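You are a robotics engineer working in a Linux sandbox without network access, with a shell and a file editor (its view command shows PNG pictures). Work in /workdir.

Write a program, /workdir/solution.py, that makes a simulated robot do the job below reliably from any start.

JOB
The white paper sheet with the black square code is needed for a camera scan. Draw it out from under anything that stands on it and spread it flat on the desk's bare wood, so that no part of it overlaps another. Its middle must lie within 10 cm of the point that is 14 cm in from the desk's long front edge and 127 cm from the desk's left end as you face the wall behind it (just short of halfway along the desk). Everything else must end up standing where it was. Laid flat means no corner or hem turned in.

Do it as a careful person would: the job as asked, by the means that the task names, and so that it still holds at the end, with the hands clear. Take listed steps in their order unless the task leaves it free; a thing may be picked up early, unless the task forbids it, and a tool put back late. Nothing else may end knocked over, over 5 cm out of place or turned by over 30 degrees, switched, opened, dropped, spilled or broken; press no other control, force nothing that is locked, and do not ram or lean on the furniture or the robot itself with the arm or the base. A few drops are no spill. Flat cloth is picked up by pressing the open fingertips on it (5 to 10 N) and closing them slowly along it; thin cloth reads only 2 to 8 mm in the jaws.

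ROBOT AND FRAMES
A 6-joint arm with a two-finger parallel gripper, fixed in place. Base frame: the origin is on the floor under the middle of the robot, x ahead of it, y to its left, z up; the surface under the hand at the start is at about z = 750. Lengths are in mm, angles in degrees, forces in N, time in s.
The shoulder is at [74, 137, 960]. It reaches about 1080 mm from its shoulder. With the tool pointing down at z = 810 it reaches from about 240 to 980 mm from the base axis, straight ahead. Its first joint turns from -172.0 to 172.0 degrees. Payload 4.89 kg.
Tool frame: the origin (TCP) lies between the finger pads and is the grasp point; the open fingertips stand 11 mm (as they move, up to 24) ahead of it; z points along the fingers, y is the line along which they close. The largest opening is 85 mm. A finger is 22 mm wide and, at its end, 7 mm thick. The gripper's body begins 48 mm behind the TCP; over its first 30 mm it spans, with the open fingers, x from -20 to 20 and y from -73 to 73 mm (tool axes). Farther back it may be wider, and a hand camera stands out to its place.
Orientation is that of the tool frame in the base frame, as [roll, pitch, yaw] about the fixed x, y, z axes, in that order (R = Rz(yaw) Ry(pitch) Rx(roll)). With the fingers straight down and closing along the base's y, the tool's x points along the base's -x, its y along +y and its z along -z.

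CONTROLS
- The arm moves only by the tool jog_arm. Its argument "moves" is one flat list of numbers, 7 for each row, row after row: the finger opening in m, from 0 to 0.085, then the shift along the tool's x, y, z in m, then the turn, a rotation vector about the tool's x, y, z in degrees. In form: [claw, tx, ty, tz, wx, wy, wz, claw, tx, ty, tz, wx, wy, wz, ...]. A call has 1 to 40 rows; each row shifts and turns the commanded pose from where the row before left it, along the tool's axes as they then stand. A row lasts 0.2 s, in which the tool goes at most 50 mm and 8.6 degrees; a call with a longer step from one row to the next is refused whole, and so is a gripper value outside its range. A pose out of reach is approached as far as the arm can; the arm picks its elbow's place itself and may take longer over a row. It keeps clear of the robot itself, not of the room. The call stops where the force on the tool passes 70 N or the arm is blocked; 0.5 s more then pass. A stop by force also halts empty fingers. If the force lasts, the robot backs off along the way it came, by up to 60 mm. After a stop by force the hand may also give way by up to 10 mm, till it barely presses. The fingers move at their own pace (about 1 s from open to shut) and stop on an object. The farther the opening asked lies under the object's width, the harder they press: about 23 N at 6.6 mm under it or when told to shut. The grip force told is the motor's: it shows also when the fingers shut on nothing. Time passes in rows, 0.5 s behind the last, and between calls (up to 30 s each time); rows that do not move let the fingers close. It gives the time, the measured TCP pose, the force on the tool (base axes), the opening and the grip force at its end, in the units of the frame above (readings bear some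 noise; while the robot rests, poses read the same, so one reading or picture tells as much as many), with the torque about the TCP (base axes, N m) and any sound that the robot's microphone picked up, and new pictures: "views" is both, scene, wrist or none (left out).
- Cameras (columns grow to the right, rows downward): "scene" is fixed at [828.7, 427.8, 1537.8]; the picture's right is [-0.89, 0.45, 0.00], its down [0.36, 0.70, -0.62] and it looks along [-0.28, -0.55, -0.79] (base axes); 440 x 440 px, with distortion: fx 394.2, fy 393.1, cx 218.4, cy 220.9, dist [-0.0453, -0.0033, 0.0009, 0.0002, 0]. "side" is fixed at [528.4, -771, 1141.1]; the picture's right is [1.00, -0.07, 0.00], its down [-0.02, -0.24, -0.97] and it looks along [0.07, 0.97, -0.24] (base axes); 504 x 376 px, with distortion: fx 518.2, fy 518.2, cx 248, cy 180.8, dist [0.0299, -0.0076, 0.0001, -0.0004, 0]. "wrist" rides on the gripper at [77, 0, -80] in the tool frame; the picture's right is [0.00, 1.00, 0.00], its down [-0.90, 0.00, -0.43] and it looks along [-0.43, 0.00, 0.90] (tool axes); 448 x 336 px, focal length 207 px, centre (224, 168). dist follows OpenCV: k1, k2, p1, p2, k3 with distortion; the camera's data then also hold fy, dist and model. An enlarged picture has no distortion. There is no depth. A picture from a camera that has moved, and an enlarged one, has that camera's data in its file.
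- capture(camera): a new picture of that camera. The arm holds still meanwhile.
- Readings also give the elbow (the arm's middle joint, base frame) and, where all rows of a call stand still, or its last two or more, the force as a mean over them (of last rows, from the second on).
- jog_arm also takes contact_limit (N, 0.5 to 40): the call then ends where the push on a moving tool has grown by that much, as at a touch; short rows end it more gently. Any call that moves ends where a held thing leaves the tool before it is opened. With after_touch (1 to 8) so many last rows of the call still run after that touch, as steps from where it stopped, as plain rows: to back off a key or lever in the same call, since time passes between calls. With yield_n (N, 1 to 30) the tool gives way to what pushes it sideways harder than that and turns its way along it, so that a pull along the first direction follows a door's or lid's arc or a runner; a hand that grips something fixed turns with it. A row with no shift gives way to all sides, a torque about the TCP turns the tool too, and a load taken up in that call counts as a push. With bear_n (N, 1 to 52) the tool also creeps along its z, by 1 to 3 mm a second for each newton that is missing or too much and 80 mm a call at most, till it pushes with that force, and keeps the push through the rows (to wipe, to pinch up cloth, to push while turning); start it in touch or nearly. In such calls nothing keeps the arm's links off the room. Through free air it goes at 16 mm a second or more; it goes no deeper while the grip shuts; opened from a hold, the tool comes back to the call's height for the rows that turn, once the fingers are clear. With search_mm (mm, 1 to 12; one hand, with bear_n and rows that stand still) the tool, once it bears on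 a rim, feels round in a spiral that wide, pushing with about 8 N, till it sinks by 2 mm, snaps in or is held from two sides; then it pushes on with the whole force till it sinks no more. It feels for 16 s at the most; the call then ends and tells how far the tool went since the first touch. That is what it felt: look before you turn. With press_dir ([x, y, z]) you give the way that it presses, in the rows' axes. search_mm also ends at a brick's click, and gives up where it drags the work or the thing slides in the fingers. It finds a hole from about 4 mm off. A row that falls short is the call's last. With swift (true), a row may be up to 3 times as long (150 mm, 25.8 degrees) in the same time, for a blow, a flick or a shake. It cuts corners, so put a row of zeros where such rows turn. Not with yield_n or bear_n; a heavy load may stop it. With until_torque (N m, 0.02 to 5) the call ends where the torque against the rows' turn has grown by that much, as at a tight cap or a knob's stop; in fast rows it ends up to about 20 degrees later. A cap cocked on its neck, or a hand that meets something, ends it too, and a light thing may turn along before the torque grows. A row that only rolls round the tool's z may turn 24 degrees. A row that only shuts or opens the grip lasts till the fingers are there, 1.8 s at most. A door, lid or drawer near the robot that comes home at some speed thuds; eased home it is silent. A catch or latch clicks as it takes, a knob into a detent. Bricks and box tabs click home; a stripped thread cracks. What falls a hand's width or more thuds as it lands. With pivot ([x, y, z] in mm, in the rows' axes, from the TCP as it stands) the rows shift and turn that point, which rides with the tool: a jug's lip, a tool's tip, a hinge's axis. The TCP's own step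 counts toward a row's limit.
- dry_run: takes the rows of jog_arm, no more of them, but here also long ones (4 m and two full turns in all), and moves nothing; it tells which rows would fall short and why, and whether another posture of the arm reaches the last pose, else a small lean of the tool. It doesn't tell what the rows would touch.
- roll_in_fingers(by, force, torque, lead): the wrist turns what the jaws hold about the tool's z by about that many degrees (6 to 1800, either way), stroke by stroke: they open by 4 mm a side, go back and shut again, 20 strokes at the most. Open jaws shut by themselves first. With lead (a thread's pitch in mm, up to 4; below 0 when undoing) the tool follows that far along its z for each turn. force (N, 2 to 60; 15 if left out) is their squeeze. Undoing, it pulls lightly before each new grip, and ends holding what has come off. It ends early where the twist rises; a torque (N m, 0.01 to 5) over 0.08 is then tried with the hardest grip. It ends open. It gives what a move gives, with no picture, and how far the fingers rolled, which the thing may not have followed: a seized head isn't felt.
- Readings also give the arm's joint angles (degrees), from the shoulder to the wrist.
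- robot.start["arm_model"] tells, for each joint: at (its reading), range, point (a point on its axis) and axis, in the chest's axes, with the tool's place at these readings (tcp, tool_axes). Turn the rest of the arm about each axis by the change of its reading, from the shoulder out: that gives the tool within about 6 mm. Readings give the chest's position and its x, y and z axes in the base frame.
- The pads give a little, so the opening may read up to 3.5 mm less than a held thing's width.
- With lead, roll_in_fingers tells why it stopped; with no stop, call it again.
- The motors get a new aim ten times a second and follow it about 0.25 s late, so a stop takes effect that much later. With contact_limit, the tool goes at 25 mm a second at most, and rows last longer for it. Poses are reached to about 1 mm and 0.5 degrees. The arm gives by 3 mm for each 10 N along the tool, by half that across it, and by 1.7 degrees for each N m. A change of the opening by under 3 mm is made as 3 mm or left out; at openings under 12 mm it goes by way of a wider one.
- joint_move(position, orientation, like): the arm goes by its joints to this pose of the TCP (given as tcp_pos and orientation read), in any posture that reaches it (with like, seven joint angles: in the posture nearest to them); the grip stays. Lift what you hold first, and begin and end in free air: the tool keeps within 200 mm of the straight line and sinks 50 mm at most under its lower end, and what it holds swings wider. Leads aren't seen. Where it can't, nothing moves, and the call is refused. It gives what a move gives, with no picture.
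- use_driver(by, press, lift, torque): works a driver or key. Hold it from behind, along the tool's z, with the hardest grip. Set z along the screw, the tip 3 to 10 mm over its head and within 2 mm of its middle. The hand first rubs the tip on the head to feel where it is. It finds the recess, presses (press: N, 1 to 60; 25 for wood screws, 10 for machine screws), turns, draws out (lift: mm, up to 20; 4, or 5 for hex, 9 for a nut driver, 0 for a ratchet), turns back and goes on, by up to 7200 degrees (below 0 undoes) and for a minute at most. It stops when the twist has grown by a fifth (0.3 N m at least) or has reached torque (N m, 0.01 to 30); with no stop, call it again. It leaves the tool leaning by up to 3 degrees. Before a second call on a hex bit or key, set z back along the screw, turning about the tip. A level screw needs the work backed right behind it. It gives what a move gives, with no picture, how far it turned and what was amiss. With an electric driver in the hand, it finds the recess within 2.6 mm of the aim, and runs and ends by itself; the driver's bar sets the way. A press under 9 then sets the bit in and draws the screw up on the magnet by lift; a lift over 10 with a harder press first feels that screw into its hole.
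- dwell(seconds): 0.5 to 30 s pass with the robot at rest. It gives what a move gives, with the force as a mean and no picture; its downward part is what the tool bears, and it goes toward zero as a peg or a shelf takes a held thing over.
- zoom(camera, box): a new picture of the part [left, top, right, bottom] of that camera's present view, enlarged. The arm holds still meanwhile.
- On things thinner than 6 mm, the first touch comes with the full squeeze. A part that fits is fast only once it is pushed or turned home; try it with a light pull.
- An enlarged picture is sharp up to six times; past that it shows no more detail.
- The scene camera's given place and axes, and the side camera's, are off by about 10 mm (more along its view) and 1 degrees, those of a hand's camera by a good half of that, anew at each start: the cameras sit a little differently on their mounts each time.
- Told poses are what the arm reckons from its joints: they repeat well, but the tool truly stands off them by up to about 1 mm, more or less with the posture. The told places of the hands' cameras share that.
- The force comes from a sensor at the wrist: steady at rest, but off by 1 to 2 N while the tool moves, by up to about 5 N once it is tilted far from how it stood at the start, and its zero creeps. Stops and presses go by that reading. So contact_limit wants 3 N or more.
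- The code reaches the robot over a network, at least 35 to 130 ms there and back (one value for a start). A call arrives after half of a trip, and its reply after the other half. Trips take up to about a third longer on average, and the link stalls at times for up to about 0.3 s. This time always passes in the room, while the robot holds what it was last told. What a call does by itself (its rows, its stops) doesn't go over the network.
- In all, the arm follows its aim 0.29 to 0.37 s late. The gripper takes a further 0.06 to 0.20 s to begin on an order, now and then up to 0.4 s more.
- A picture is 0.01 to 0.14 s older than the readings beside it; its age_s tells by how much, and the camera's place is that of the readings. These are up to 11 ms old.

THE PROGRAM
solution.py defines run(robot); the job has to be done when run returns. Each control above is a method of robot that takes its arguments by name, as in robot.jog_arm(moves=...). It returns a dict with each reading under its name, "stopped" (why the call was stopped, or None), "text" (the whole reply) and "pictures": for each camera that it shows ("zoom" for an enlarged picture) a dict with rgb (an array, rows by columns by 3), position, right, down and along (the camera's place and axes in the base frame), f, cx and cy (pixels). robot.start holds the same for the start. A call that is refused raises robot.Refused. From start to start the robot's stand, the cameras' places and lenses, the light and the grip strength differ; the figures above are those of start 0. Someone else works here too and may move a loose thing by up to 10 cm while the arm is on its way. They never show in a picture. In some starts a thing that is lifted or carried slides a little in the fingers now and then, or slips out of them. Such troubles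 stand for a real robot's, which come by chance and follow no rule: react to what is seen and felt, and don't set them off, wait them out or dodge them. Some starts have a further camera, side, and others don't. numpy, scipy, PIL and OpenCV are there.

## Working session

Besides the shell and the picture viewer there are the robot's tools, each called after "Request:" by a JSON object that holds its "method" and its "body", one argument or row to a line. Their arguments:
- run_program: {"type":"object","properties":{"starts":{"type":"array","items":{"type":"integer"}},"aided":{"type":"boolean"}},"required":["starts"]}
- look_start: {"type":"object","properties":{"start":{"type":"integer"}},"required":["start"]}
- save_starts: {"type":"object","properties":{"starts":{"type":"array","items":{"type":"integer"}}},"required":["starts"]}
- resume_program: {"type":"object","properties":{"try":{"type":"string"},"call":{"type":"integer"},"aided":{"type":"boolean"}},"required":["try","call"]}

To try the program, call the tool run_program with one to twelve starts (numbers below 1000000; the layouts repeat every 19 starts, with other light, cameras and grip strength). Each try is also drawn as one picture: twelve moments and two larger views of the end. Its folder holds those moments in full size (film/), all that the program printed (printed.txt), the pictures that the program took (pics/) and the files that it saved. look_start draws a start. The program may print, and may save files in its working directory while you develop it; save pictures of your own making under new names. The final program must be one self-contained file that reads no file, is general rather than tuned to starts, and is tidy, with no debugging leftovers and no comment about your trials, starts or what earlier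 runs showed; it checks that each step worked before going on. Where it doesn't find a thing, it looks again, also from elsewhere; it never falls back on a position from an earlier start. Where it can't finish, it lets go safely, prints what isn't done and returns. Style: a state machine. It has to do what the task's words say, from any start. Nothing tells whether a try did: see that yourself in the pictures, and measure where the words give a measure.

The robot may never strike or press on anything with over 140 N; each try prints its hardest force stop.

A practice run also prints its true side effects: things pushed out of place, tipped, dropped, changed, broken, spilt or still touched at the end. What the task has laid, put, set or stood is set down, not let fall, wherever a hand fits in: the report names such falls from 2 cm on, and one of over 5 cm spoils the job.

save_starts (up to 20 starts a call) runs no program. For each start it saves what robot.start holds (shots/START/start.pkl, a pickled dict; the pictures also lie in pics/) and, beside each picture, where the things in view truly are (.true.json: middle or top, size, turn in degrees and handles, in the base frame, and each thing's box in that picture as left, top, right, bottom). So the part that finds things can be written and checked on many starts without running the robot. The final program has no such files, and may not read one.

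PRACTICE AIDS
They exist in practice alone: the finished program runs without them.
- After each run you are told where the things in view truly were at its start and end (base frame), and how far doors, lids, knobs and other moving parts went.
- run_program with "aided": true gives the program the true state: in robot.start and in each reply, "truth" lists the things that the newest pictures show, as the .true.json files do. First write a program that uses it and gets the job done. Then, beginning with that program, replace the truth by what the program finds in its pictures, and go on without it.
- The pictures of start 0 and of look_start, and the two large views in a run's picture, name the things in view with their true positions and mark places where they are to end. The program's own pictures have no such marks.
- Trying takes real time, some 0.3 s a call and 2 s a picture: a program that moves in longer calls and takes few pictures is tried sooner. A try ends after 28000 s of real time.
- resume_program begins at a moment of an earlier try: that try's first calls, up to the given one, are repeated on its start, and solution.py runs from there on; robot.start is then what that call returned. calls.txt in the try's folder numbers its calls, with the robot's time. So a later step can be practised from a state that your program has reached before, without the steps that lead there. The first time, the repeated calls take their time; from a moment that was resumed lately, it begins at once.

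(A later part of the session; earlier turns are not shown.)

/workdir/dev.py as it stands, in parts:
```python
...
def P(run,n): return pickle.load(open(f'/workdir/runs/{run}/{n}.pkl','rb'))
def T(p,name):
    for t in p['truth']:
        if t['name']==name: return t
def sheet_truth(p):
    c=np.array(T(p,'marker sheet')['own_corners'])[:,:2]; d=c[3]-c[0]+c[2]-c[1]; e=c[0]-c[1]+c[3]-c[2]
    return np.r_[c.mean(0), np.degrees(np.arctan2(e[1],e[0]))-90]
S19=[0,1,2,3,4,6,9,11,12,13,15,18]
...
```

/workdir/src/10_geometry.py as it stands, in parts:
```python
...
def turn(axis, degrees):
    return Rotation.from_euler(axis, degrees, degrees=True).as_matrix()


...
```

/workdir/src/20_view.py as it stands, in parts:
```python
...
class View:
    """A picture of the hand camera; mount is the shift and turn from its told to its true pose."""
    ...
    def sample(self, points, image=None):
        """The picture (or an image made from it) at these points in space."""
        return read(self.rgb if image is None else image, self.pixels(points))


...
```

```bash
cd /workdir && ls && cat lib.py && cat dev.py && for f in src/*.py; do echo "#### $f"; cat $f; done
```

```text
body.py
cal19.pkl
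dev.py
last.sh
lib.py
mk.sh
mont.py
pics
runs
shots
solution.py
src
start0
t1.py
tile.py
tri.py
import numpy as np, cv2, pickle
from scipy.spatial.transform import Rotation as Rot
def Rm(r): return Rot.from_euler('xyz', r, degrees=True).as_matrix()
DOWN = np.diag([-1.0, 1.0, -1.0])
def rz(a): return Rot.from_euler('z', a, degrees=True).as_matrix()
def ry(a): return Rot.from_euler('y', a, degrees=True).as_matrix()
def rx(a): return Rot.from_euler('x', a, degrees=True).as_matrix()
def att(yaw=0, lean=0, roll=0):
    "lean>0: fingers point forward (+x before yaw); roll about tool z"
    return rz(yaw) @ ry(-lean) @ DOWN @ rz(roll)
class Arm:
    def __init__(s, robot):
        s.r = robot; s.last = robot.start; s.claw = min(85, robot.start['opening']); s.n=0
        s.sync()
    def sync(s):
        s.p = np.array(s.last['tcp_pos'], float); s.R = Rm(s.last['orientation'])
    def rows(s, p, R, step=40, turn=8, claw=None, p0=None, R0=None):
        p0 = s.p if p0 is None else p0; R0 = s.R if R0 is None else R0
        rv = Rot.from_matrix(R0.T @ R).as_rotvec(degrees=True)
        n = int(max(1, np.ceil(np.linalg.norm(p - p0) / step), np.ceil(np.linalg.norm(rv) / turn)))
        out = []; Rc = R0
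        for i in range(n):
            out.append([(s.claw if claw is None else claw) / 1000, *(Rc.T @ (p - p0) / n / 1000), *(rv / n)])
            Rc = Rc @ Rot.from_rotvec(rv / n, degrees=True).as_matrix()
        return out
    def jog(s, rows, **k):
        for i in range(0, len(rows), 40):
            s.last = s.r.jog_arm(moves=[float(v) for r in rows[i:i+40] for v in r], **k)
            if s.last['stopped']: print('STOP', s.last['stopped']); break
        s.sync(); return s.last
    def go(s, p, R=None, step=40, turn=8, claw=None, **k):
        if claw is not None: s.claw = claw
        R = s.R if R is None else R
        r = s.jog(s.rows(np.array(p, float), R, step, turn), **k)
        s.log('go')
        return r
    def grip(s, claw, n=1, **k):
        s.claw = claw
        r = s.jog([[claw/1000,0,0,0,0,0,0]]*n, **k); s.log('grip'); return r
    def log(s, t=''):
        l = s.last; print(t, l['time'], l['tcp_pos'], l['orientation'], 'F', l['contact_force'], 'M', l['moment'], 'op', l['opening'], l['finger_force'])
    def shot(s, name, cam='wrist', box=None):
        if box is None: pic = s.r.capture(camera=cam)['pictures'][cam]
        else: pic = s.r.zoom(camera=cam, box=list(box))['pictures']['zoom']
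        pickle.dump(pic, open(name + '.pkl', 'wb'))
        cv2.imwrite(name + '.png', pic['rgb'][:, :, ::-1])
        return pic
    def look(s, eye, at, roll=0):
        "pose with the wrist camera at eye looking at point at"
        a = np.array(at, float) - eye; a /= np.linalg.norm(a)
        right = np.cross([0,0,1.], a); right /= np.linalg.norm(right)
        down = np.cross(a, right)
        C = np.c_[right, down, a] @ rz(roll)
        T = np.c_[[0,1,0],[-0.9027,0,-0.4303],[-0.4303,0,0.9027]]
        R = Rot.from_matrix(C @ T.T).as_matrix()
        return np.array(eye) - R @ [77,0,-80], R
def proj(pic, P):
    d = np.atleast_2d(P) - pic['position']
    z = d @ pic['along']
    return np.c_[pic['cx'] + pic['f'] * (d @ pic['right']) / z, pic['cy'] + pic.get('fy',pic['f']) * (d @ pic['down']) / z]
def box_at(pic, P, zoom):
    u, v = proj(pic, P)[0]; h, w = pic['rgb'].shape[:2]
    bw, bh = w / zoom, h / zoom
    l = np.clip(u - bw / 2, 0, w - bw); t = np.clip(v - bh / 2, 0, h - bh)
    return [int(l), int(t), int(l + bw), int(t + bh)]
def ray(pic, u, v):
    return pic['along'] + pic['right'] * (u - pic['cx']) / pic['f'] + pic['down'] * (v - pic['cy']) / pic.get('fy', pic['f'])
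def on_z(pic, u, v, z):
    d = ray(pic, u, v); return pic['position'] + d * (z - pic['position'][2]) / d[2]
def tru(r, names=('marker sheet', 'phone', 'video receiver', 'phone stand')):
    for t in r.get('truth', []):
        if t['name'] in names: print('   T', t['name'], {k: v for k, v in t.items() if k in ('centre', 'yaw', 'tilt', 'own_corners', 'now', 'lies_open', 'top_z')})
def eul(R): return [float(v) for v in Rot.from_matrix(R).as_euler('xyz', degrees=True)]
def jmove(a, p, R, like):
    a.last = a.r.joint_move(position=[float(v) for v in p], orientation=eul(R), like=like); a.sync(); a.log('jm'); print(a.last['joint angles'], a.last['stopped'])
def sidez(a, name, P, k=2, cam='side'):
    return a.shot(name, cam, box_at(a.r.start['pictures'][cam], np.array(P, float), k))
N=('marker sheet','video receiver','black jumper wire','red jumper wire','phone','aisle side small motor')
def tr2(r):
    print('     ', [(t['name'][:5], t['centre'], t.get('yaw')) + ((t['tilt'],) if 'tilt' in t else ()) for t in r.get('truth',[]) if t['name'] in N])
def shift(a, ds, **k):
    rows=[[a.claw/1000, *(a.R.T@np.array(d,float)/1000), 0,0,0] for d in ds]
    r=a.jog(rows, **k); a.log('sh'); return r
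def sv(n, r, cam='wrist'):
    cv2.imwrite(n+'.png', r['pictures'][cam]['rgb'][...,::-1]); pickle.dump(r['pictures'][cam], open(n+'.pkl','wb'))
def truth_of(r, name):
    for t in r.get('truth', []):
        if t['name'] == name: return t
def keep(a, name, at=None, zoom=1):
    if at is None: r = a.r.capture(camera='wrist'); pic = r['pictures']['wrist']
    else:
        C = a.R @ np.c_[[0,1,0],[-0.9027,0,-0.4303],[-0.4303,0,0.9027]]
        nom = dict(position=a.p + a.R @ [77,0,-80], right=C[:,0], down=C[:,1], along=C[:,2], f=207, cx=224, cy=168, rgb=np.zeros((336,448)))
        r = a.r.zoom(camera='wrist', box=box_at(nom, np.array(at,float), zoom)); pic = r['pictures']['zoom']
    pic = dict(pic); pic['truth'] = r.get('truth', []); pic['tcp'] = a.p; pic['R'] = a.R
    pickle.dump(pic, open(name + '.pkl', 'wb')); cv2.imwrite(name + '.png', pic['rgb'][:, :, ::-1])
    return r
import glob,pickle,time,sys
exec(''.join(open(f).read() for f in sorted(glob.glob('/workdir/src/[0-5]*.py'))))
def P(run,n): return pickle.load(open(f'/workdir/runs/{run}/{n}.pkl','rb'))
def T(p,name):
    for t in p['truth']:
        if t['name']==name: return t
def sheet_truth(p):
    c=np.array(T(p,'marker sheet')['own_corners'])[:,:2]; d=c[3]-c[0]+c[2]-c[1]; e=c[0]-c[1]+c[3]-c[2]
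    return np.r_[c.mean(0), np.degrees(np.arctan2(e[1],e[0]))-90]
S19=[0,1,2,3,4,6,9,11,12,13,15,18]
np.set_printoptions(precision=1,suppress=True,linewidth=200)
#### src/00_head.py
import numpy as np
import cv2
from scipy.optimize import least_squares
from scipy.spatial.transform import Rotation

SHEET_HALF = np.array([105.0, 148.5])

#### src/10_geometry.py
# ------------------------------------------------------------------ geometry

def turn(axis, degrees):
    return Rotation.from_euler(axis, degrees, degrees=True).as_matrix()


def attitude(yaw=0.0, lean=0.0, roll=0.0):
    """Tool axes: fingers down, leaned forward by lean, then turned about the vertical by yaw."""
    return turn('z', yaw) @ turn('y', -lean) @ np.diag([-1.0, 1.0, -1.0]) @ turn('z', roll)


def wrap(degrees, period=360.0):
    return (degrees + period / 2) % period - period / 2


def place(pose, points):
    """Points in the frame of a flat pose (x, y, yaw), as seen in the base frame."""
    return np.asarray(points, float) @ turn('z', pose[2])[:2, :2].T + pose[:2]


def unplace(pose, points):
    """Points of the base frame, as seen in the frame of a flat pose."""
    return (np.asarray(points, float) - pose[:2]) @ turn('z', pose[2])[:2, :2]


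def carried(before, after, pose):
    """Where a pose ends up when it rides on something that goes from before to after."""
    return np.r_[place(after, unplace(before, pose[:2])), pose[2] + after[2] - before[2]]


def apart(a, b):
    """Distance and angle between two flat poses."""
    return np.linalg.norm(a[:2] - b[:2]), abs(wrap(a[2] - b[2]))


def at_height(points, z):
    points = np.asarray(points, float)
    return np.concatenate([points, np.full(points.shape[:-1] + (1,), z)], -1)


def fit_line(along, across, tolerance):
    """Slope, offset and support of the line across = slope * along + offset that most points keep to."""
    first, second = np.triu_indices(len(along), max(1, len(along) // 5))
    slopes = (across[second] - across[first]) / (along[second] - along[first])
    offsets = across[first] - slopes * along[first]
    near = abs(slopes[:, None] * along + offsets[:, None] - across) < tolerance
    best = near[near.sum(1).argmax()]
    return (*np.polyfit(along[best], across[best], 1), best.sum())


#### src/20_view.py
# ------------------------------------------------------------------ pictures

class View:
    """A picture of the hand camera; mount is the shift and turn from its told to its true pose."""

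    def __init__(self, picture, mount):
        self.rgb = picture['rgb'].astype(np.float32)
        self.told_eye = np.array(picture['position'], float)
        self.told_axes = np.c_[picture['right'], picture['down'], picture['along']]
        self.focal = np.array([picture['f'], picture.get('fy', picture['f'])])
        self.centre = np.array([picture['cx'], picture['cy']]) - 0.5
        self.remount(mount)

    def remount(self, mount):
        self.eye = self.told_eye + self.told_axes @ mount[:3]
        self.axes = self.told_axes @ Rotation.from_rotvec(mount[3:6], degrees=True).as_matrix()

    def pixels(self, points):
        local = (np.asarray(points, float) - self.eye) @ self.axes
        return self.centre + self.focal * local[..., :2] / np.maximum(local[..., 2:], 1.0)

    def on_plane(self, pixels, z):
        rays = at_height((pixels - self.centre) / self.focal, 1.0) @ self.axes.T
        return (self.eye + rays * (z - self.eye[2]) / rays[..., 2:])[..., :2]

    def shows(self, points):
        uv = self.pixels(points)
        return ((uv > 1) & (uv < np.array(self.rgb.shape[1::-1]) - 2)).all(-1)

    def sample(self, points, image=None):
        """The picture (or an image made from it) at these points in space."""
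        return read(self.rgb if image is None else image, self.pixels(points))


def read(image, uv):
    """Interpolated values of an image at pixel positions of any shape."""
    count = uv.size // 2
    rows = np.resize(uv.astype(np.float32), (count // 1024 + 1, 1024, 2))
    values = cv2.remap(image, rows, None, cv2.INTER_LINEAR, borderMode=cv2.BORDER_REPLICATE)
    return values.reshape(-1, *image.shape[2:])[:count].reshape(uv.shape[:-1] + image.shape[2:])


def grid(middle, half_x, half_y, step):
    """Flat points around middle; x grows down the rows and y along the columns."""
    xs = np.arange(-half_x, half_x + step / 2, step) + middle[0]
    ys = np.arange(-half_y, half_y + step / 2, step) + middle[1]
    return np.stack(np.meshgrid(xs, ys, indexing='ij'), -1)


def blur(image, sigma):
    return cv2.GaussianBlur(image, (0, 0), sigma)


def redness(rgb):
    return np.log((rgb[..., 0] + 5) / (rgb[..., 1] + 5))


def whiteness(rgb):
    return np.log(rgb.min(-1) + 20)


def peak(profiles):
    """Sub-sample place and height of the highest value along the last axis."""
    index = profiles[..., 1:-1].argmax(-1)[..., None] + 1
    left, top, right = (np.take_along_axis(profiles, index + k, -1)[..., 0] for k in (-1, 0, 1))
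    nudge = 0.5 * (right - left) / np.maximum(2 * top - left - right, 1e-9)
    return index[..., 0] + np.clip(nudge, -1, 1), top


# ------------------------------------------------------------------ camera calibration

def match_ground(views, middle, z, reach):
    """Pixel pairs that show the same spot of the mat or the sheet in two of the views."""
    half = 10
    spots = at_height(grid(middle, 150, 220, 1.0), z)
    tops, usable = [], []
    for view in views:
        rgb = view.sample(spots)
        wood = (redness(blur(rgb, 2)) > 0.25) & (rgb[..., 1] > 1.2 * rgb[..., 2])
        tops.append(blur(np.log(rgb.mean(-1) + 30), 1.0))
        usable.append(cv2.erode((view.shows(spots) & ~wood).astype(np.uint8), np.ones((2 * half + 1,) * 2)))
    matches = []
    for a, b in zip(*np.triu_indices(len(views), 1)):
        mask = usable[a] & usable[b]
        edge = half + reach
        mask[:edge], mask[-edge:], mask[:, :edge], mask[:, -edge:] = 0, 0, 0, 0
        corners = cv2.goodFeaturesToTrack(tops[a], 250, 0.003, 9, mask=mask, blockSize=7)
        here, there = [], []
        for c, r in [] if corners is None else corners[:, 0].astype(int):
            scores = cv2.matchTemplate(tops[b][r - edge:r + edge + 1, c - edge:c + edge + 1],
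                                       tops[a][r - half:r + half + 1, c - half:c + half + 1],
                                       cv2.TM_CCOEFF_NORMED)
            row, column = np.unravel_index(scores.argmax(), scores.shape)
            if scores[row, column] > 0.85 and 0 < min(row, column) and max(row, column) < 2 * reach:
                here.append(spots[r, c])
                there.append(spots[r, c] + [peak(scores[:, column])[0] - reach, peak(scores[row])[0] - reach, 0])
        if here:
            matches.append((views[a], views[a].pixels(here), views[b], views[b].pixels(there)))
    return matches


def calibrate(views, middle, z):
    """The camera's mounting error and the mat's height that make the views agree, or None."""
    def misfit(values):
        for view in views:
            view.remount(values)
        return np.concatenate([a.on_plane(here, values[6]) - b.on_plane(there, values[6])
                               for a, here, b, there in matches])

    values = np.r_[np.zeros(6), z]
    for view in views:
        view.remount(values)
    for reach, scale in ((24, 4.0), (8, 1.0), (4, 0.5)):
        matches = match_ground(views, middle, values[6], reach)
        if len(matches) < len(views):
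            return None
        values = least_squares(lambda v: np.r_[misfit(v).ravel(), v[:3] / 10, v[3:6]],
                               values, loss='cauchy', f_scale=scale).x
        errors = np.linalg.norm(misfit(values), axis=1)
    if (errors < 1.5).sum() < 80 or np.median(errors) > 1.5:
        return None
    return values[:6], values[6]


#### src/30_sheet.py
# ------------------------------------------------------------------ the sheet and the desk

def outline(half_x, half_y, step):
    """Points on the border of a rectangle, their outward normals and the number of their side."""
    points, normals, sides = [], [], []
    for side, normal in enumerate(np.array([[-1.0, 0], [0, -1], [1, 0], [0, 1]])):
        length = abs(normal @ [half_y, half_x]) - step / 2
        along = np.linspace(-length, length, int(2 * length / step) + 1)[:, None] * normal[::-1]
        points.append(normal * [half_x, half_y] + along)
        normals.append(np.tile(normal, (len(along), 1)))
        sides.append(np.full(len(along), side))
    return np.concatenate(points), np.concatenate(normals), np.concatenate(sides)


def sheet_corners(pose):
    return place(pose, SHEET_HALF * [[-1, 1], [-1, -1], [1, -1], [1, 1]])


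def find_sheet(view, middle, reach, z):
    """Pose of the sheet within reach of middle and the share of each edge that is seen, or None."""
    step = 5.0
    white = blur(whiteness(view.rgb), 0.8)
    window = grid((0, 0), 195, 195, step)
    spots = at_height(grid(middle, reach + 195, reach + 195, step), z)
    top = view.sample(spots, white)
    low, high = np.percentile(white, [50, 99])
    top = (np.clip((top - low) / max(high - low, 0.5), 0, 0.8) * view.shows(spots)).astype(np.float32)
    best = (-np.inf,)
    for yaw in range(-90, 90, 3):
        depth = (SHEET_HALF - abs(unplace(np.array([0, 0, yaw]), window))).min(-1)
        shape = np.where(depth > 0, np.where(depth < 25, 1.0, 0.3), -1.0 * (depth > -20))
        scores = cv2.matchTemplate(top, shape.astype(np.float32), cv2.TM_CCORR)
        row, column = np.unravel_index(scores.argmax(), scores.shape)
        if scores[row, column] > best[0]:
            best = scores[row, column], np.r_[middle[0] - reach + row * step, middle[1] - reach + column * step, yaw]
    pose = best[1]
    points, normals, sides = outline(*SHEET_HALF, 5.0)
    for span in (20.0, 8.0, 4.0):
        offsets = np.linspace(-span, span, 33)
        probes = at_height(place(pose, points[:, None] + normals[:, None] * offsets[:, None]), z)
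        out = at_height(place(np.r_[0, 0, pose[2]], normals), 0)[:, None] * 2.0
        index, fall = peak(view.sample(probes - out, white) - view.sample(probes + out, white))
        seen = (fall > 0.15) & view.shows(probes).all(1)
        if seen.sum() < 40:
            return None
        edge = place(pose, points + normals * np.interp(index, np.arange(33), offsets)[:, None])

        def misfit(trial):
            return ((unplace(trial, edge) - points) * normals).sum(1)
        pose = least_squares(lambda trial: misfit(trial)[seen], pose, loss='cauchy', f_scale=span / 6).x
    good = seen & (abs(misfit(pose)) < 3.0)
    shares = np.array([good[sides == side].mean() for side in range(4)])
    code = view.sample(at_height(place(pose, grid((0, 0), 34, 34, 2)), z), white)
    paper = view.sample(at_height(place(pose, (points - 10 * normals)[good]), z), white)
    if good.mean() < 0.35 or min(shares[::2].max(), shares[1::2].max()) < 0.3:
        return None
    if (code < np.median(paper) - 0.3).mean() < 0.15:
        return None
    return pose, shares
```

```bash
cd /workdir && cat body.py && cat t1.py && cat mk.sh last.sh tile.py && ls runs runs/019_start0
```

```text
def run(robot):
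    a = Arm(robot)
    a.go([470,-50,1100], att(0,12), claw=85)
    r = keep(a,'s0')
    S = np.array(truth_of(r,'marker sheet')['centre'])
    p,R = a.look(np.array([480,S[1]+40,1300.]), [600,1200,750]); a.go(p,R); keep(a,'s1'); keep(a,'s2',[600,1200,750],3)
    Q = S+[-40,0,0]
    for i,(eye,roll) in enumerate([((-300,-40,330),0),((-230,-240,300),-35),((-330,0,250),45),((-190,-70,400),0)]):
        p,R = a.look(S+eye, Q+[40,0,0], roll); a.go(p,R); print(a.last['joint angles']); keep(a,'c%d'%i,Q,2)
    a.go([480,S[1]-143,1050], DOWN)
    jmove(a,[620,S[1]-143,1000], att(0,60,180), [-20,0,0,130,10,-90,0]); keep(a,'f0',Q,2)
    a.go(S+[-217,-33,127], att(-3,72,180)); r=keep(a,'f1',S+[0,30,50],1.6); tr2(r)
    ph = truth_of(r,'phone'); G = np.array(ph['centre'])+[-4,0.3,-18]; R=att(ph['yaw']+90,78,180)
    a.go(G-R[:,2]*110,R); r=keep(a,'f2',ph['centre'],1.4); tr2(r)
    a.go(G-R[:,2]*45,R,step=15); r=keep(a,'f3'); tr2(r)
from dev import *
cal={}
for s in S19:
    run=f'019_start{s}'; t0=time.time()
    v=View(P(run,'s0'),np.zeros(6)); tr=sheet_truth(P(run,'s0'))
    r=find_sheet(v,(800,0),400,753)
    print(s,'s0',None if r is None else (r[0]-tr,(r[1]*100).round()),end=' ')
    for names in (['c0','c1','c2','c3','f0'],['c0','c1','c2','c3']):
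        vs=[View(P(run,n),np.zeros(6)) for n in names]
        c=calibrate(vs,tr[:2]-[30,0],750)
        print('\n   ',np.round(c[0],2),round(c[1],1),round(time.time()-t0,1),end=' ')
        if len(names)==5: cal[s]=c
        for n in ['c0','c3','f0','f1']:
            r=find_sheet(View(P(run,n),c[0]),tr[:2]+[10,-20],60,c[1]); print(None if r is None else r[0]-tr,end=' ')
    print()
pickle.dump(cal,open('cal19.pkl','wb'))
cat lib.py ${1:-body.py} > solution.py
d=$(ls -d runs/*/ | tail -1); echo $d; python3 tile.py pics/t.png ${1:-4} 1 $d/p?.png; tail -1 $d/calls.txt
import sys,cv2,numpy as np
out,cols,scale=sys.argv[1],int(sys.argv[2]),float(sys.argv[3]);fs=sys.argv[4:]
ims=[cv2.resize(cv2.imread(f),None,fx=scale,fy=scale,interpolation=cv2.INTER_CUBIC if scale>1 else cv2.INTER_AREA) for f in fs]
h=max(a.shape[0] for a in ims);w=max(a.shape[1] for a in ims)
M=np.zeros((h*((len(ims)+cols-1)//cols),w*cols,3),np.uint8)
for k,a in enumerate(ims):
    cv2.putText(a,'/'.join(fs[k].split('/')[-1:])[:-4],(3,14),0,0.5,(255,0,255),1)
    M[k//cols*h:k//cols*h+a.shape[0],k%cols*w:k%cols*w+a.shape[1]]=a
cv2.imwrite(out,M);print(M.shape)
runs:
002_start1
003_start0
004_start10
004_start5
004_start7
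004_start8
005_start0
006_start0
007_start0
008_start0
009_start0
010_start0
011_start0
012_start0
013_start0
014_start0
015_start0
016_start0
017_start0
018_start0
019_start0
019_start1
019_start11
019_start12
019_start13
019_start15
019_start18
019_start2
019_start3
019_start4
019_start6
019_start9

runs/019_start0:
c0.pkl
c0.png
c1.pkl
c1.png
c2.pkl
c2.png
c3.pkl
c3.png
calls.txt
f0.pkl
f0.png
f1.pkl
f1.png
f2.pkl
f2.png
f3.pkl
f3.png
film
film.png
pics
printed.txt
s0.pkl
s0.png
s1.pkl
s1.png
s2.pkl
s2.png
solution.py
```

```bash
cd /workdir && d=runs/019_start0; python3 tile.py pics/t.png 4 1 $d/s0.png $d/s1.png $d/s2.png $d/c0.png $d/c1.png $d/c2.png $d/c3.png $d/f0.png $d/f1.png $d/f2.png $d/f3.png; python3 -c "
from dev import *
for t in P('019_start0','c0')['truth']: print({k:v for k,v in t.items() if k!='box'})
" | cut -c1-330
```

```text
(1008, 1792, 3)
{'name': 'marker sheet', 'centre': [917.0, 63.0, 753.0], 'corners': [[1071.0, 159.0, 754.0], [877.0, 240.0, 753.0], [763.0, -34.0, 753.0], [957.0, -115.0, 753.0]], 'top_z': 754.0, 'own_corners': [[877.0, 240.0, 753.0], [763.0, -34.0, 753.0], [957.0, -115.0, 753.0], [1071.0, 159.0, 754.0]], 'lies_open': 1.0}
{'name': 'desk front strip', 'top': [600.0, -320.0, 750.0], 'size': [1200.0, 250.0], 'yaw': -90.0}
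{'name': 'lock nut', 'centre': [857.0, -106.0, 877.0], 'size': [9.0, 8.0, 6.0], 'yaw': -90.0, 'tilt': 0, 'foot_top_z': [874.0, 880.0]}
{'name': 'aisle side propeller', 'centre': [851.0, -90.0, 870.0], 'size': [141.0, 150.0, 8.0], 'yaw': -90.0, 'tilt': 0, 'foot_top_z': [866.0, 874.0]}
{'name': 'aisle side small motor', 'centre': [857.0, -106.0, 857.0], 'handles': [[857.0, -106.0, 860.0]], 'moves': 'turns', 'axis': [0.0, 0.0, 1.0], 'pivot': [857.0, -106.0, 850.0], 'now': 0.0, 'shut_open': [0.0, 360.0]}
{'name': 'phone', 'centre': [930.0, 24.0, 828.0], 'size': [72.0, 152.0, 8.0], 'yaw': -93.0, 'tilt': 77, 'foot_top_z': [753.0, 904.0]}
{'name': 'inner whip aerial', 'centre': [962.0, 131.0, 875.0], 'handles': [[968.0, 130.0, 899.0]], 'moves': 'turns', 'axis': [0.01, -1.0, 0.0], 'pivot': [952.0, 132.0, 837.0], 'now': -0.0, 'shut_open': [0.0, 75.0]}
{'name': 'receiver power button', 'centre': [940.0, 110.0, 825.0], 'handles': [[939.0, 110.0, 825.0]], 'moves': 'slides', 'axis': [0.96, 0.01, -0.29], 'now': -0.0, 'shut_open': [0.0, 1.0]}
{'name': 'receiver search button', 'centre': [936.0, 110.0, 811.0], 'handles': [[934.0, 110.0, 812.0]], 'moves': 'slides', 'axis': [0.96, 0.01, -0.29], 'now': -0.0, 'shut_open': [0.0, 1.0]}
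{'name': 'receiver band button', 'centre': [931.0, 110.0, 798.0], 'handles': [[930.0, 110.0, 798.0]], 'moves': 'slides', 'axis': [0.96, 0.01, -0.29], 'now': -0.0, 'shut_open': [0.0, 1.0]}
{'name': 'receiver channel button', 'centre': [927.0, 110.0, 784.0], 'handles': [[926.0, 110.0, 785.0]], 'moves': 'slides', 'axis': [0.96, 0.01, -0.29], 'now': -0.0, 'shut_open': [0.0, 1.0]}
{'name': 'outer whip aerial', 'centre': [961.0, 207.0, 877.0], 'handles': [[967.0, 206.0, 900.0]], 'moves': 'turns', 'axis': [0.01, -1.0, 0.0], 'pivot': [951.0, 209.0, 837.0], 'now': -0.0, 'shut_open': [0.0, 75.0]}
{'name': 'receiver record button', 'centre': [923.0, 110.0, 771.0], 'handles': [[922.0, 110.0, 771.0]], 'moves': 'slides', 'axis': [0.96, 0.01, -0.29], 'now': -0.0, 'shut_open': [0.0, 1.0]}
{'name': 'propeller nut', 'centre': [1035.0, 64.0, 911.0], 'size': [13.0, 11.0, 8.0], 'yaw': -90.0, 'tilt': 0, 'foot_top_z': [907.0, 915.0]}
{'name': 'phone stand', 'centre': [965.0, 22.0, 784.0], 'handles': [[980.0, 21.0, 759.0]], 'moves': 'turns', 'axis': [-0.05, -1.0, 0.0], 'pivot': [937.0, 23.0, 831.0], 'now': 44.0, 'shut_open': [0.0, 44.0]}
{'name': 'video receiver', 'centre': [938.0, 172.0, 793.0], 'size': [141.0, 79.0, 15.0], 'yaw': -89.0, 'tilt': 73, 'foot_top_z': [753.0, 833.0]}
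```

View /workdir/pics/t.png

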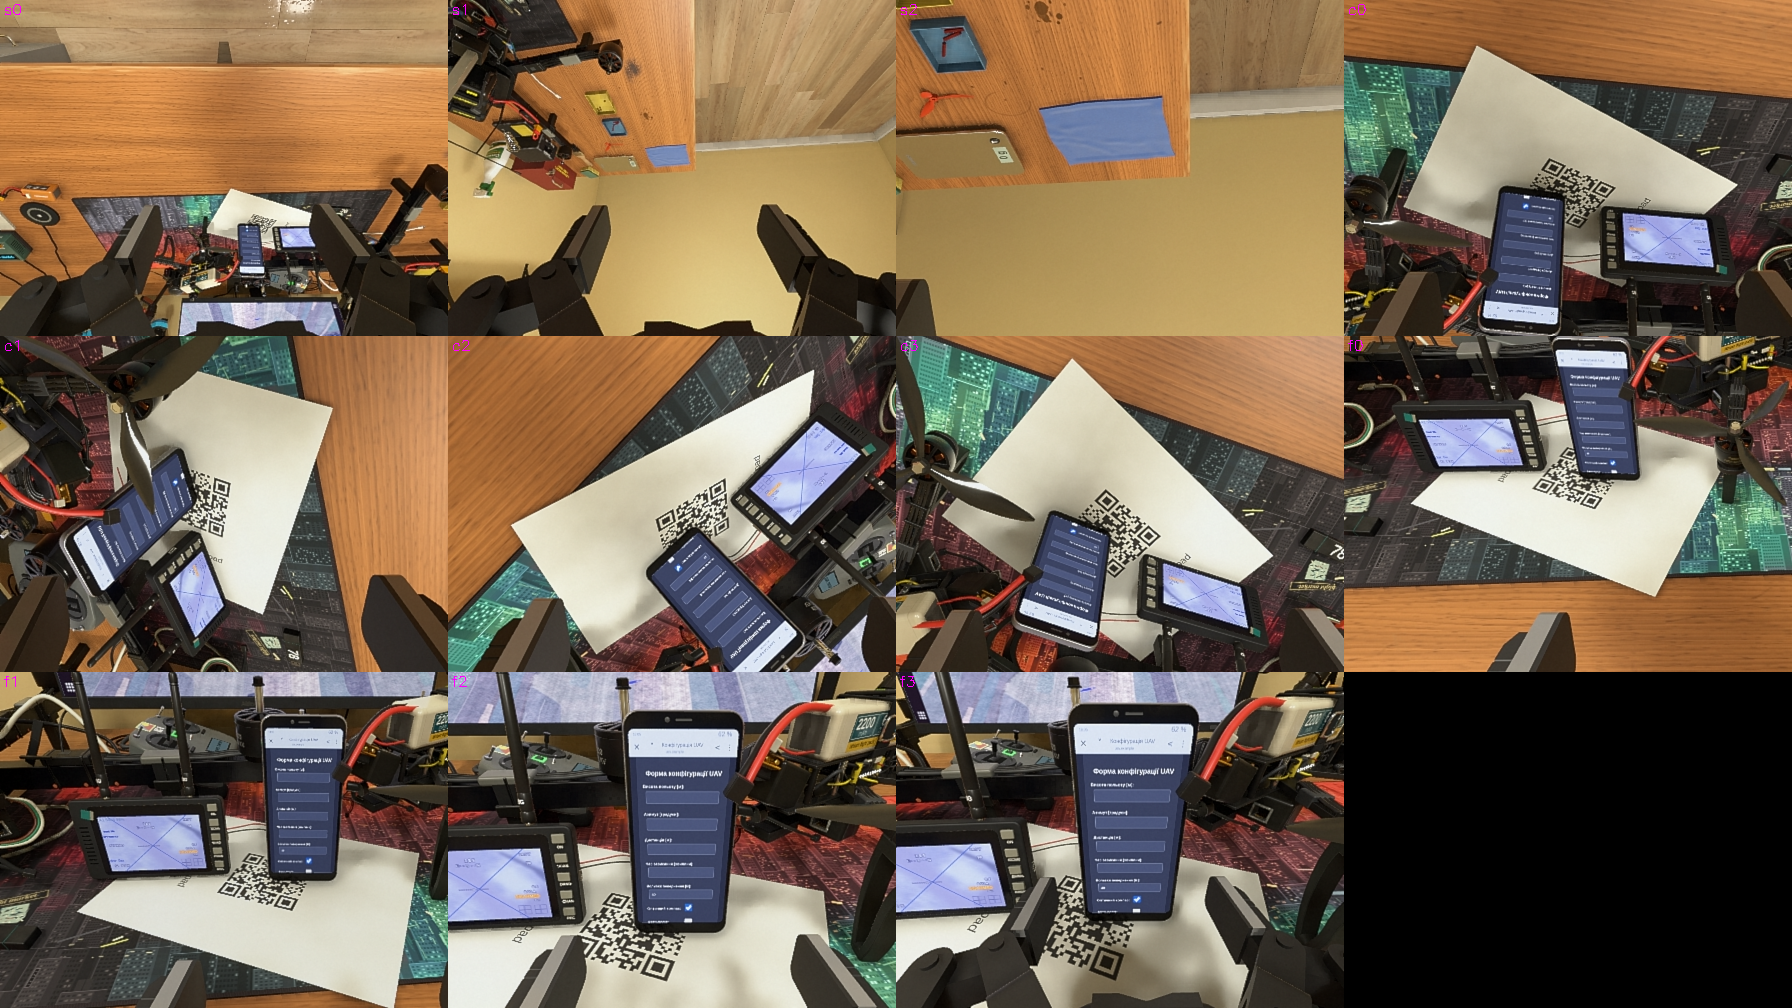

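```bash
cd /workdir && cat > t2.py <<'E'
from dev import *
for s in S19:
    run=f'019_start{s}'; out=[]
    allt={}
    for n in ['s0','c0','c1','c2','c3','f0','f1']:
        for t in P(run,n)['truth']: allt[t['name']]=t
    print(s, sheet_truth(P(run,'s0')), [(allt[k]['centre'],allt[k].get('yaw')) if k in allt else None for k in ['phone','video receiver','black jumper wire','red jumper wire','aisle side propeller']])
print(sorted(allt))
E
python3 t2.py; cat runs/018_start0/solution.py | sed -n '/^def run/,$p'; cat runs/016_start0/solution.py | sed -n '/^def run/,$p'; cat runs/015_start0/solution.py | sed -n '/^def run/,$p'; cat runs/017_start0/solution.py | sed -n '/^def run/,$p'
```

```text
0 [917.   62.5 -22.6] [([930.0, 24.0, 828.0], -93.0), ([938.0, 172.0, 793.0], -89.0), None, None, ([851.0, -90.0, 870.0], -90.0)]
1 [917.  -37.2 -22.6] [([930.0, -76.0, 828.0], -93.0), ([938.0, 72.0, 793.0], -89.0), None, None, ([851.0, -190.0, 870.0], -90.0)]
2 [917.   12.8 -22.6] [([930.0, -26.0, 828.0], -93.0), ([938.0, 122.0, 793.0], -89.0), None, None, ([851.0, -140.0, 870.0], -90.0)]
3 [917.   62.5 -22.6] [([930.0, 24.0, 828.0], -93.0), ([938.0, 172.0, 793.0], -89.0), None, None, ([851.0, -90.0, 870.0], -90.0)]
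4 [917.  -37.5 -22.6] [([930.0, -76.0, 828.0], -93.0), ([938.0, 72.0, 793.0], -89.0), None, None, ([851.0, -190.0, 870.0], -90.0)]
6 [917.   62.8 -22.6] [([930.0, 24.0, 828.0], -93.0), ([938.0, 172.0, 793.0], -89.0), None, None, ([851.0, -90.0, 870.0], -90.0)]
9 [917.   62.5 -22.6] [([930.0, 24.0, 828.0], -93.0), ([938.0, 172.0, 793.0], -89.0), None, None, ([851.0, -90.0, 870.0], -90.0)]
11 [917.   12.5 -22.6] [([930.0, -26.0, 828.0], -93.0), ([938.0, 122.0, 793.0], -89.0), None, None, ([851.0, -140.0, 870.0], -90.0)]
12 [917.   62.8 -22.6] [([930.0, 24.0, 828.0], -93.0), ([938.0, 172.0, 793.0], -89.0), None, None, ([851.0, -90.0, 870.0], -90.0)]
13 [917.  -37.5 -22.6] [([930.0, -76.0, 828.0], -93.0), ([938.0, 72.0, 793.0], -89.0), None, None, ([851.0, -190.0, 870.0], -90.0)]
15 [917.  -37.5 -22.6] [([930.0, -76.0, 828.0], -93.0), ([938.0, 72.0, 793.0], -89.0), None, None, ([851.0, -190.0, 870.0], -90.0)]
18 [917.   12.5 -22.6] [([930.0, -26.0, 828.0], -93.0), ([938.0, 122.0, 793.0], -89.0), None, None, ([851.0, -140.0, 870.0], -90.0)]
['aisle side propeller', 'aisle side small motor', 'battery strap', 'cream flight battery', 'desk front strip', 'desk mat', 'inner heavy motor', 'inner whip aerial', 'lock nut', 'long-legged drone', 'marker sheet', 'outer propeller', 'outer whip aerial', 'phone', 'phone stand', 'propeller nut', 'receiver band button', 'receiver channel button', 'receiver power button', 'receiver record button', 'receiver search button', 'video receiver']
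def run(robot):
    a = Arm(robot)
    a.go([740,30,800], att(-15), claw=0)
    a.go([740,30,755], contact_limit=4, step=5)
    a.grip(0,3,bear_n=10)
    for i,(xy,yaw) in enumerate([((705,10),-15),((660,-15),-15),((610,-50),0),((562,-80),18.6)]):
        r = a.jog(a.rows(np.array([*xy,a.p[2]]),att(yaw),step=4,turn=1.5), bear_n=10, views='wrist'); a.log(); tr2(r); tru(r,('marker sheet',)); sv('p%d'%i, r)
    a.go(a.p+[0,0,30]); a.go([560,-20,1050], att(0,5), claw=85); pic=a.shot('p4'); tr2(a.last)
    a.go([480,-80,1050], DOWN)
    jmove(a,[620,-80,1000], att(0,60,180), [-20,0,0,130,10,-90,0])
    R=att(-3,78,180)
    G=np.array([700,-250,807.])
    a.go(G-R[:,2]*90+[0,0,60],R); a.shot('p5')
    a.go(G-R[:,2]*80,R); a.go(G,R,step=10); a.shot('p6')
    a.grip(60,2)
    a.go(a.p+[0,0,10],step=5)
    a.go([715,45,817],R,step=20); a.go([926,45,817],R,step=15); a.shot('p7')
    a.go([926,24.3,817],R,step=5)
    a.go([926,24.3,800],R,step=2,contact_limit=3)
    a.grip(85,2); a.go(a.p-R[:,2]*80,step=10); a.go([700,30,880],att(-3,72,180),views='wrist'); tr2(a.last); a.shot('p8')
    a.go([620,-80,1000], att(0,60,180))
def run(robot):
    a = Arm(robot); a.claw=20
    e = a.p + a.R @ [11,0,24]
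    for i,(dx,dy,yaw,lean) in enumerate([(12,3,-3,8),(30,8,2,18),(48,13,6,27),(64,17,9,34)]):
        p,R = edgepose(e+[dx,dy,0], yaw, lean)
        r = a.jog(a.rows(p,R,step=2.5,turn=1.5), bear_n=2, views='wrist'); a.log(); tr2(r); sv('p%d'%i, r)
    a.go(a.p+[0,0,6]); a.shot('p4')
    a.go([940,75,800], att(-3,5), step=20); a.shot('p5')
    a.go([915,75,960], att(0,0), step=20); a.go([880,60,1000], att(0,5), claw=85); pic=a.shot('p6')
    r = robot.zoom(camera='wrist', box=box_at(pic, np.array([990, 75, 753.]), 3)); tr2(r); sv('p7', r, 'zoom')
def run(robot):
    a = Arm(robot)
    R = att(-5,0)
    a.go([890,50,950], R, claw=20)
    a.go([890,50,810], R, step=20)
    a.go([885,66,790], R, step=20); a.shot('p0')
    a.go(a.p+[0,0,-18], contact_limit=3, step=2)
    r=shift(a,[[0,0,0]]*3, bear_n=2)
    for i in range(6):
        r=shift(a,[[2.5,0.3,0]]*4, views='wrist', bear_n=2); tr2(r)
        cv2.imwrite('p%d.png'%(i+1), r['pictures']['wrist']['rgb'][...,::-1])
    a.go(a.p+[0,0,10]); a.shot('p7'); a.go([900,40,830], att(0,0)); a.go([880,40,1000], att(0,0), claw=85); pic=a.shot('p8')
def run(robot):
    a = Arm(robot)
    a.go([700,60,1000], att(0,0), claw=70)
    p,R = pushpose((819-25,164+7), -15)
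    a.go([680,100,900], R); a.shot('p0')
    a.go(p+[-30,8,30], R); a.go(p, R, step=10); a.shot('p1')
    for i,(c,yaw) in enumerate([((819,164),-15),((835,163),-11),((855,164),-5),((880,167),1),((905,170),3),((928,172),1)]):
        p,R = pushpose(c,yaw)
        r = a.jog(a.rows(p,R,step=3,turn=1.5), views='wrist'); a.log(); tr2(r); sv('p%d'%(i+2), r)
    a.go(a.p+[-60,0,20]); a.go([700,80,1000], att(0,10), claw=85); pic=a.shot('p8')
```

```bash
cd /workdir && cat > t3.py <<'E'
from dev import *
cal=pickle.load(open('cal19.pkl','rb'))
def face(c,yaw,tilt,half):
    # yaw: heading of the face's backward normal (0 = +x)
    R=turn('z',yaw)@turn('y',90-tilt)
    return np.array(c)-R[:,0]*half, R
ims=[]
for s in [0,4,9,13]:
    run=f'019_start{s}'; row=[]
    for n,name,th,hw,hh in [('f2','phone',4,45,85),('f1','video receiver',7.5,85,85)]:
        p=P(run,n); t=T(p,name); v=View(p,cal[s][0])
        o,R=face(t['centre'],t['yaw']+90,t['tilt'],th)
        a=np.arange(hw,-hw,-1/3.); b=np.arange(hh,-hh,-1/3.)
        pts=o+a[None,:,None]*R[:,1]+b[:,None,None]*R[:,2]
        im=v.sample(pts).clip(0,255).astype(np.uint8).copy()
        for k in range(-80,90,10):
            cv2.line(im,(0,int((hh-k)*3)),(6,int((hh-k)*3)),(255,0,255)); cv2.line(im,(int((hw-k)*3),0),(int((hw-k)*3),6),(255,0,255))
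        cv2.drawMarker(im,(hw*3,hh*3),(255,255,0),0,10)
        row.append(im)
    ims.append(np.hstack(row))
cv2.imwrite('pics/t.png',np.vstack([np.hstack(ims[:2]),np.hstack(ims[2:])])[...,::-1])
E
python3 t3.py
```

```text
(no output)
```

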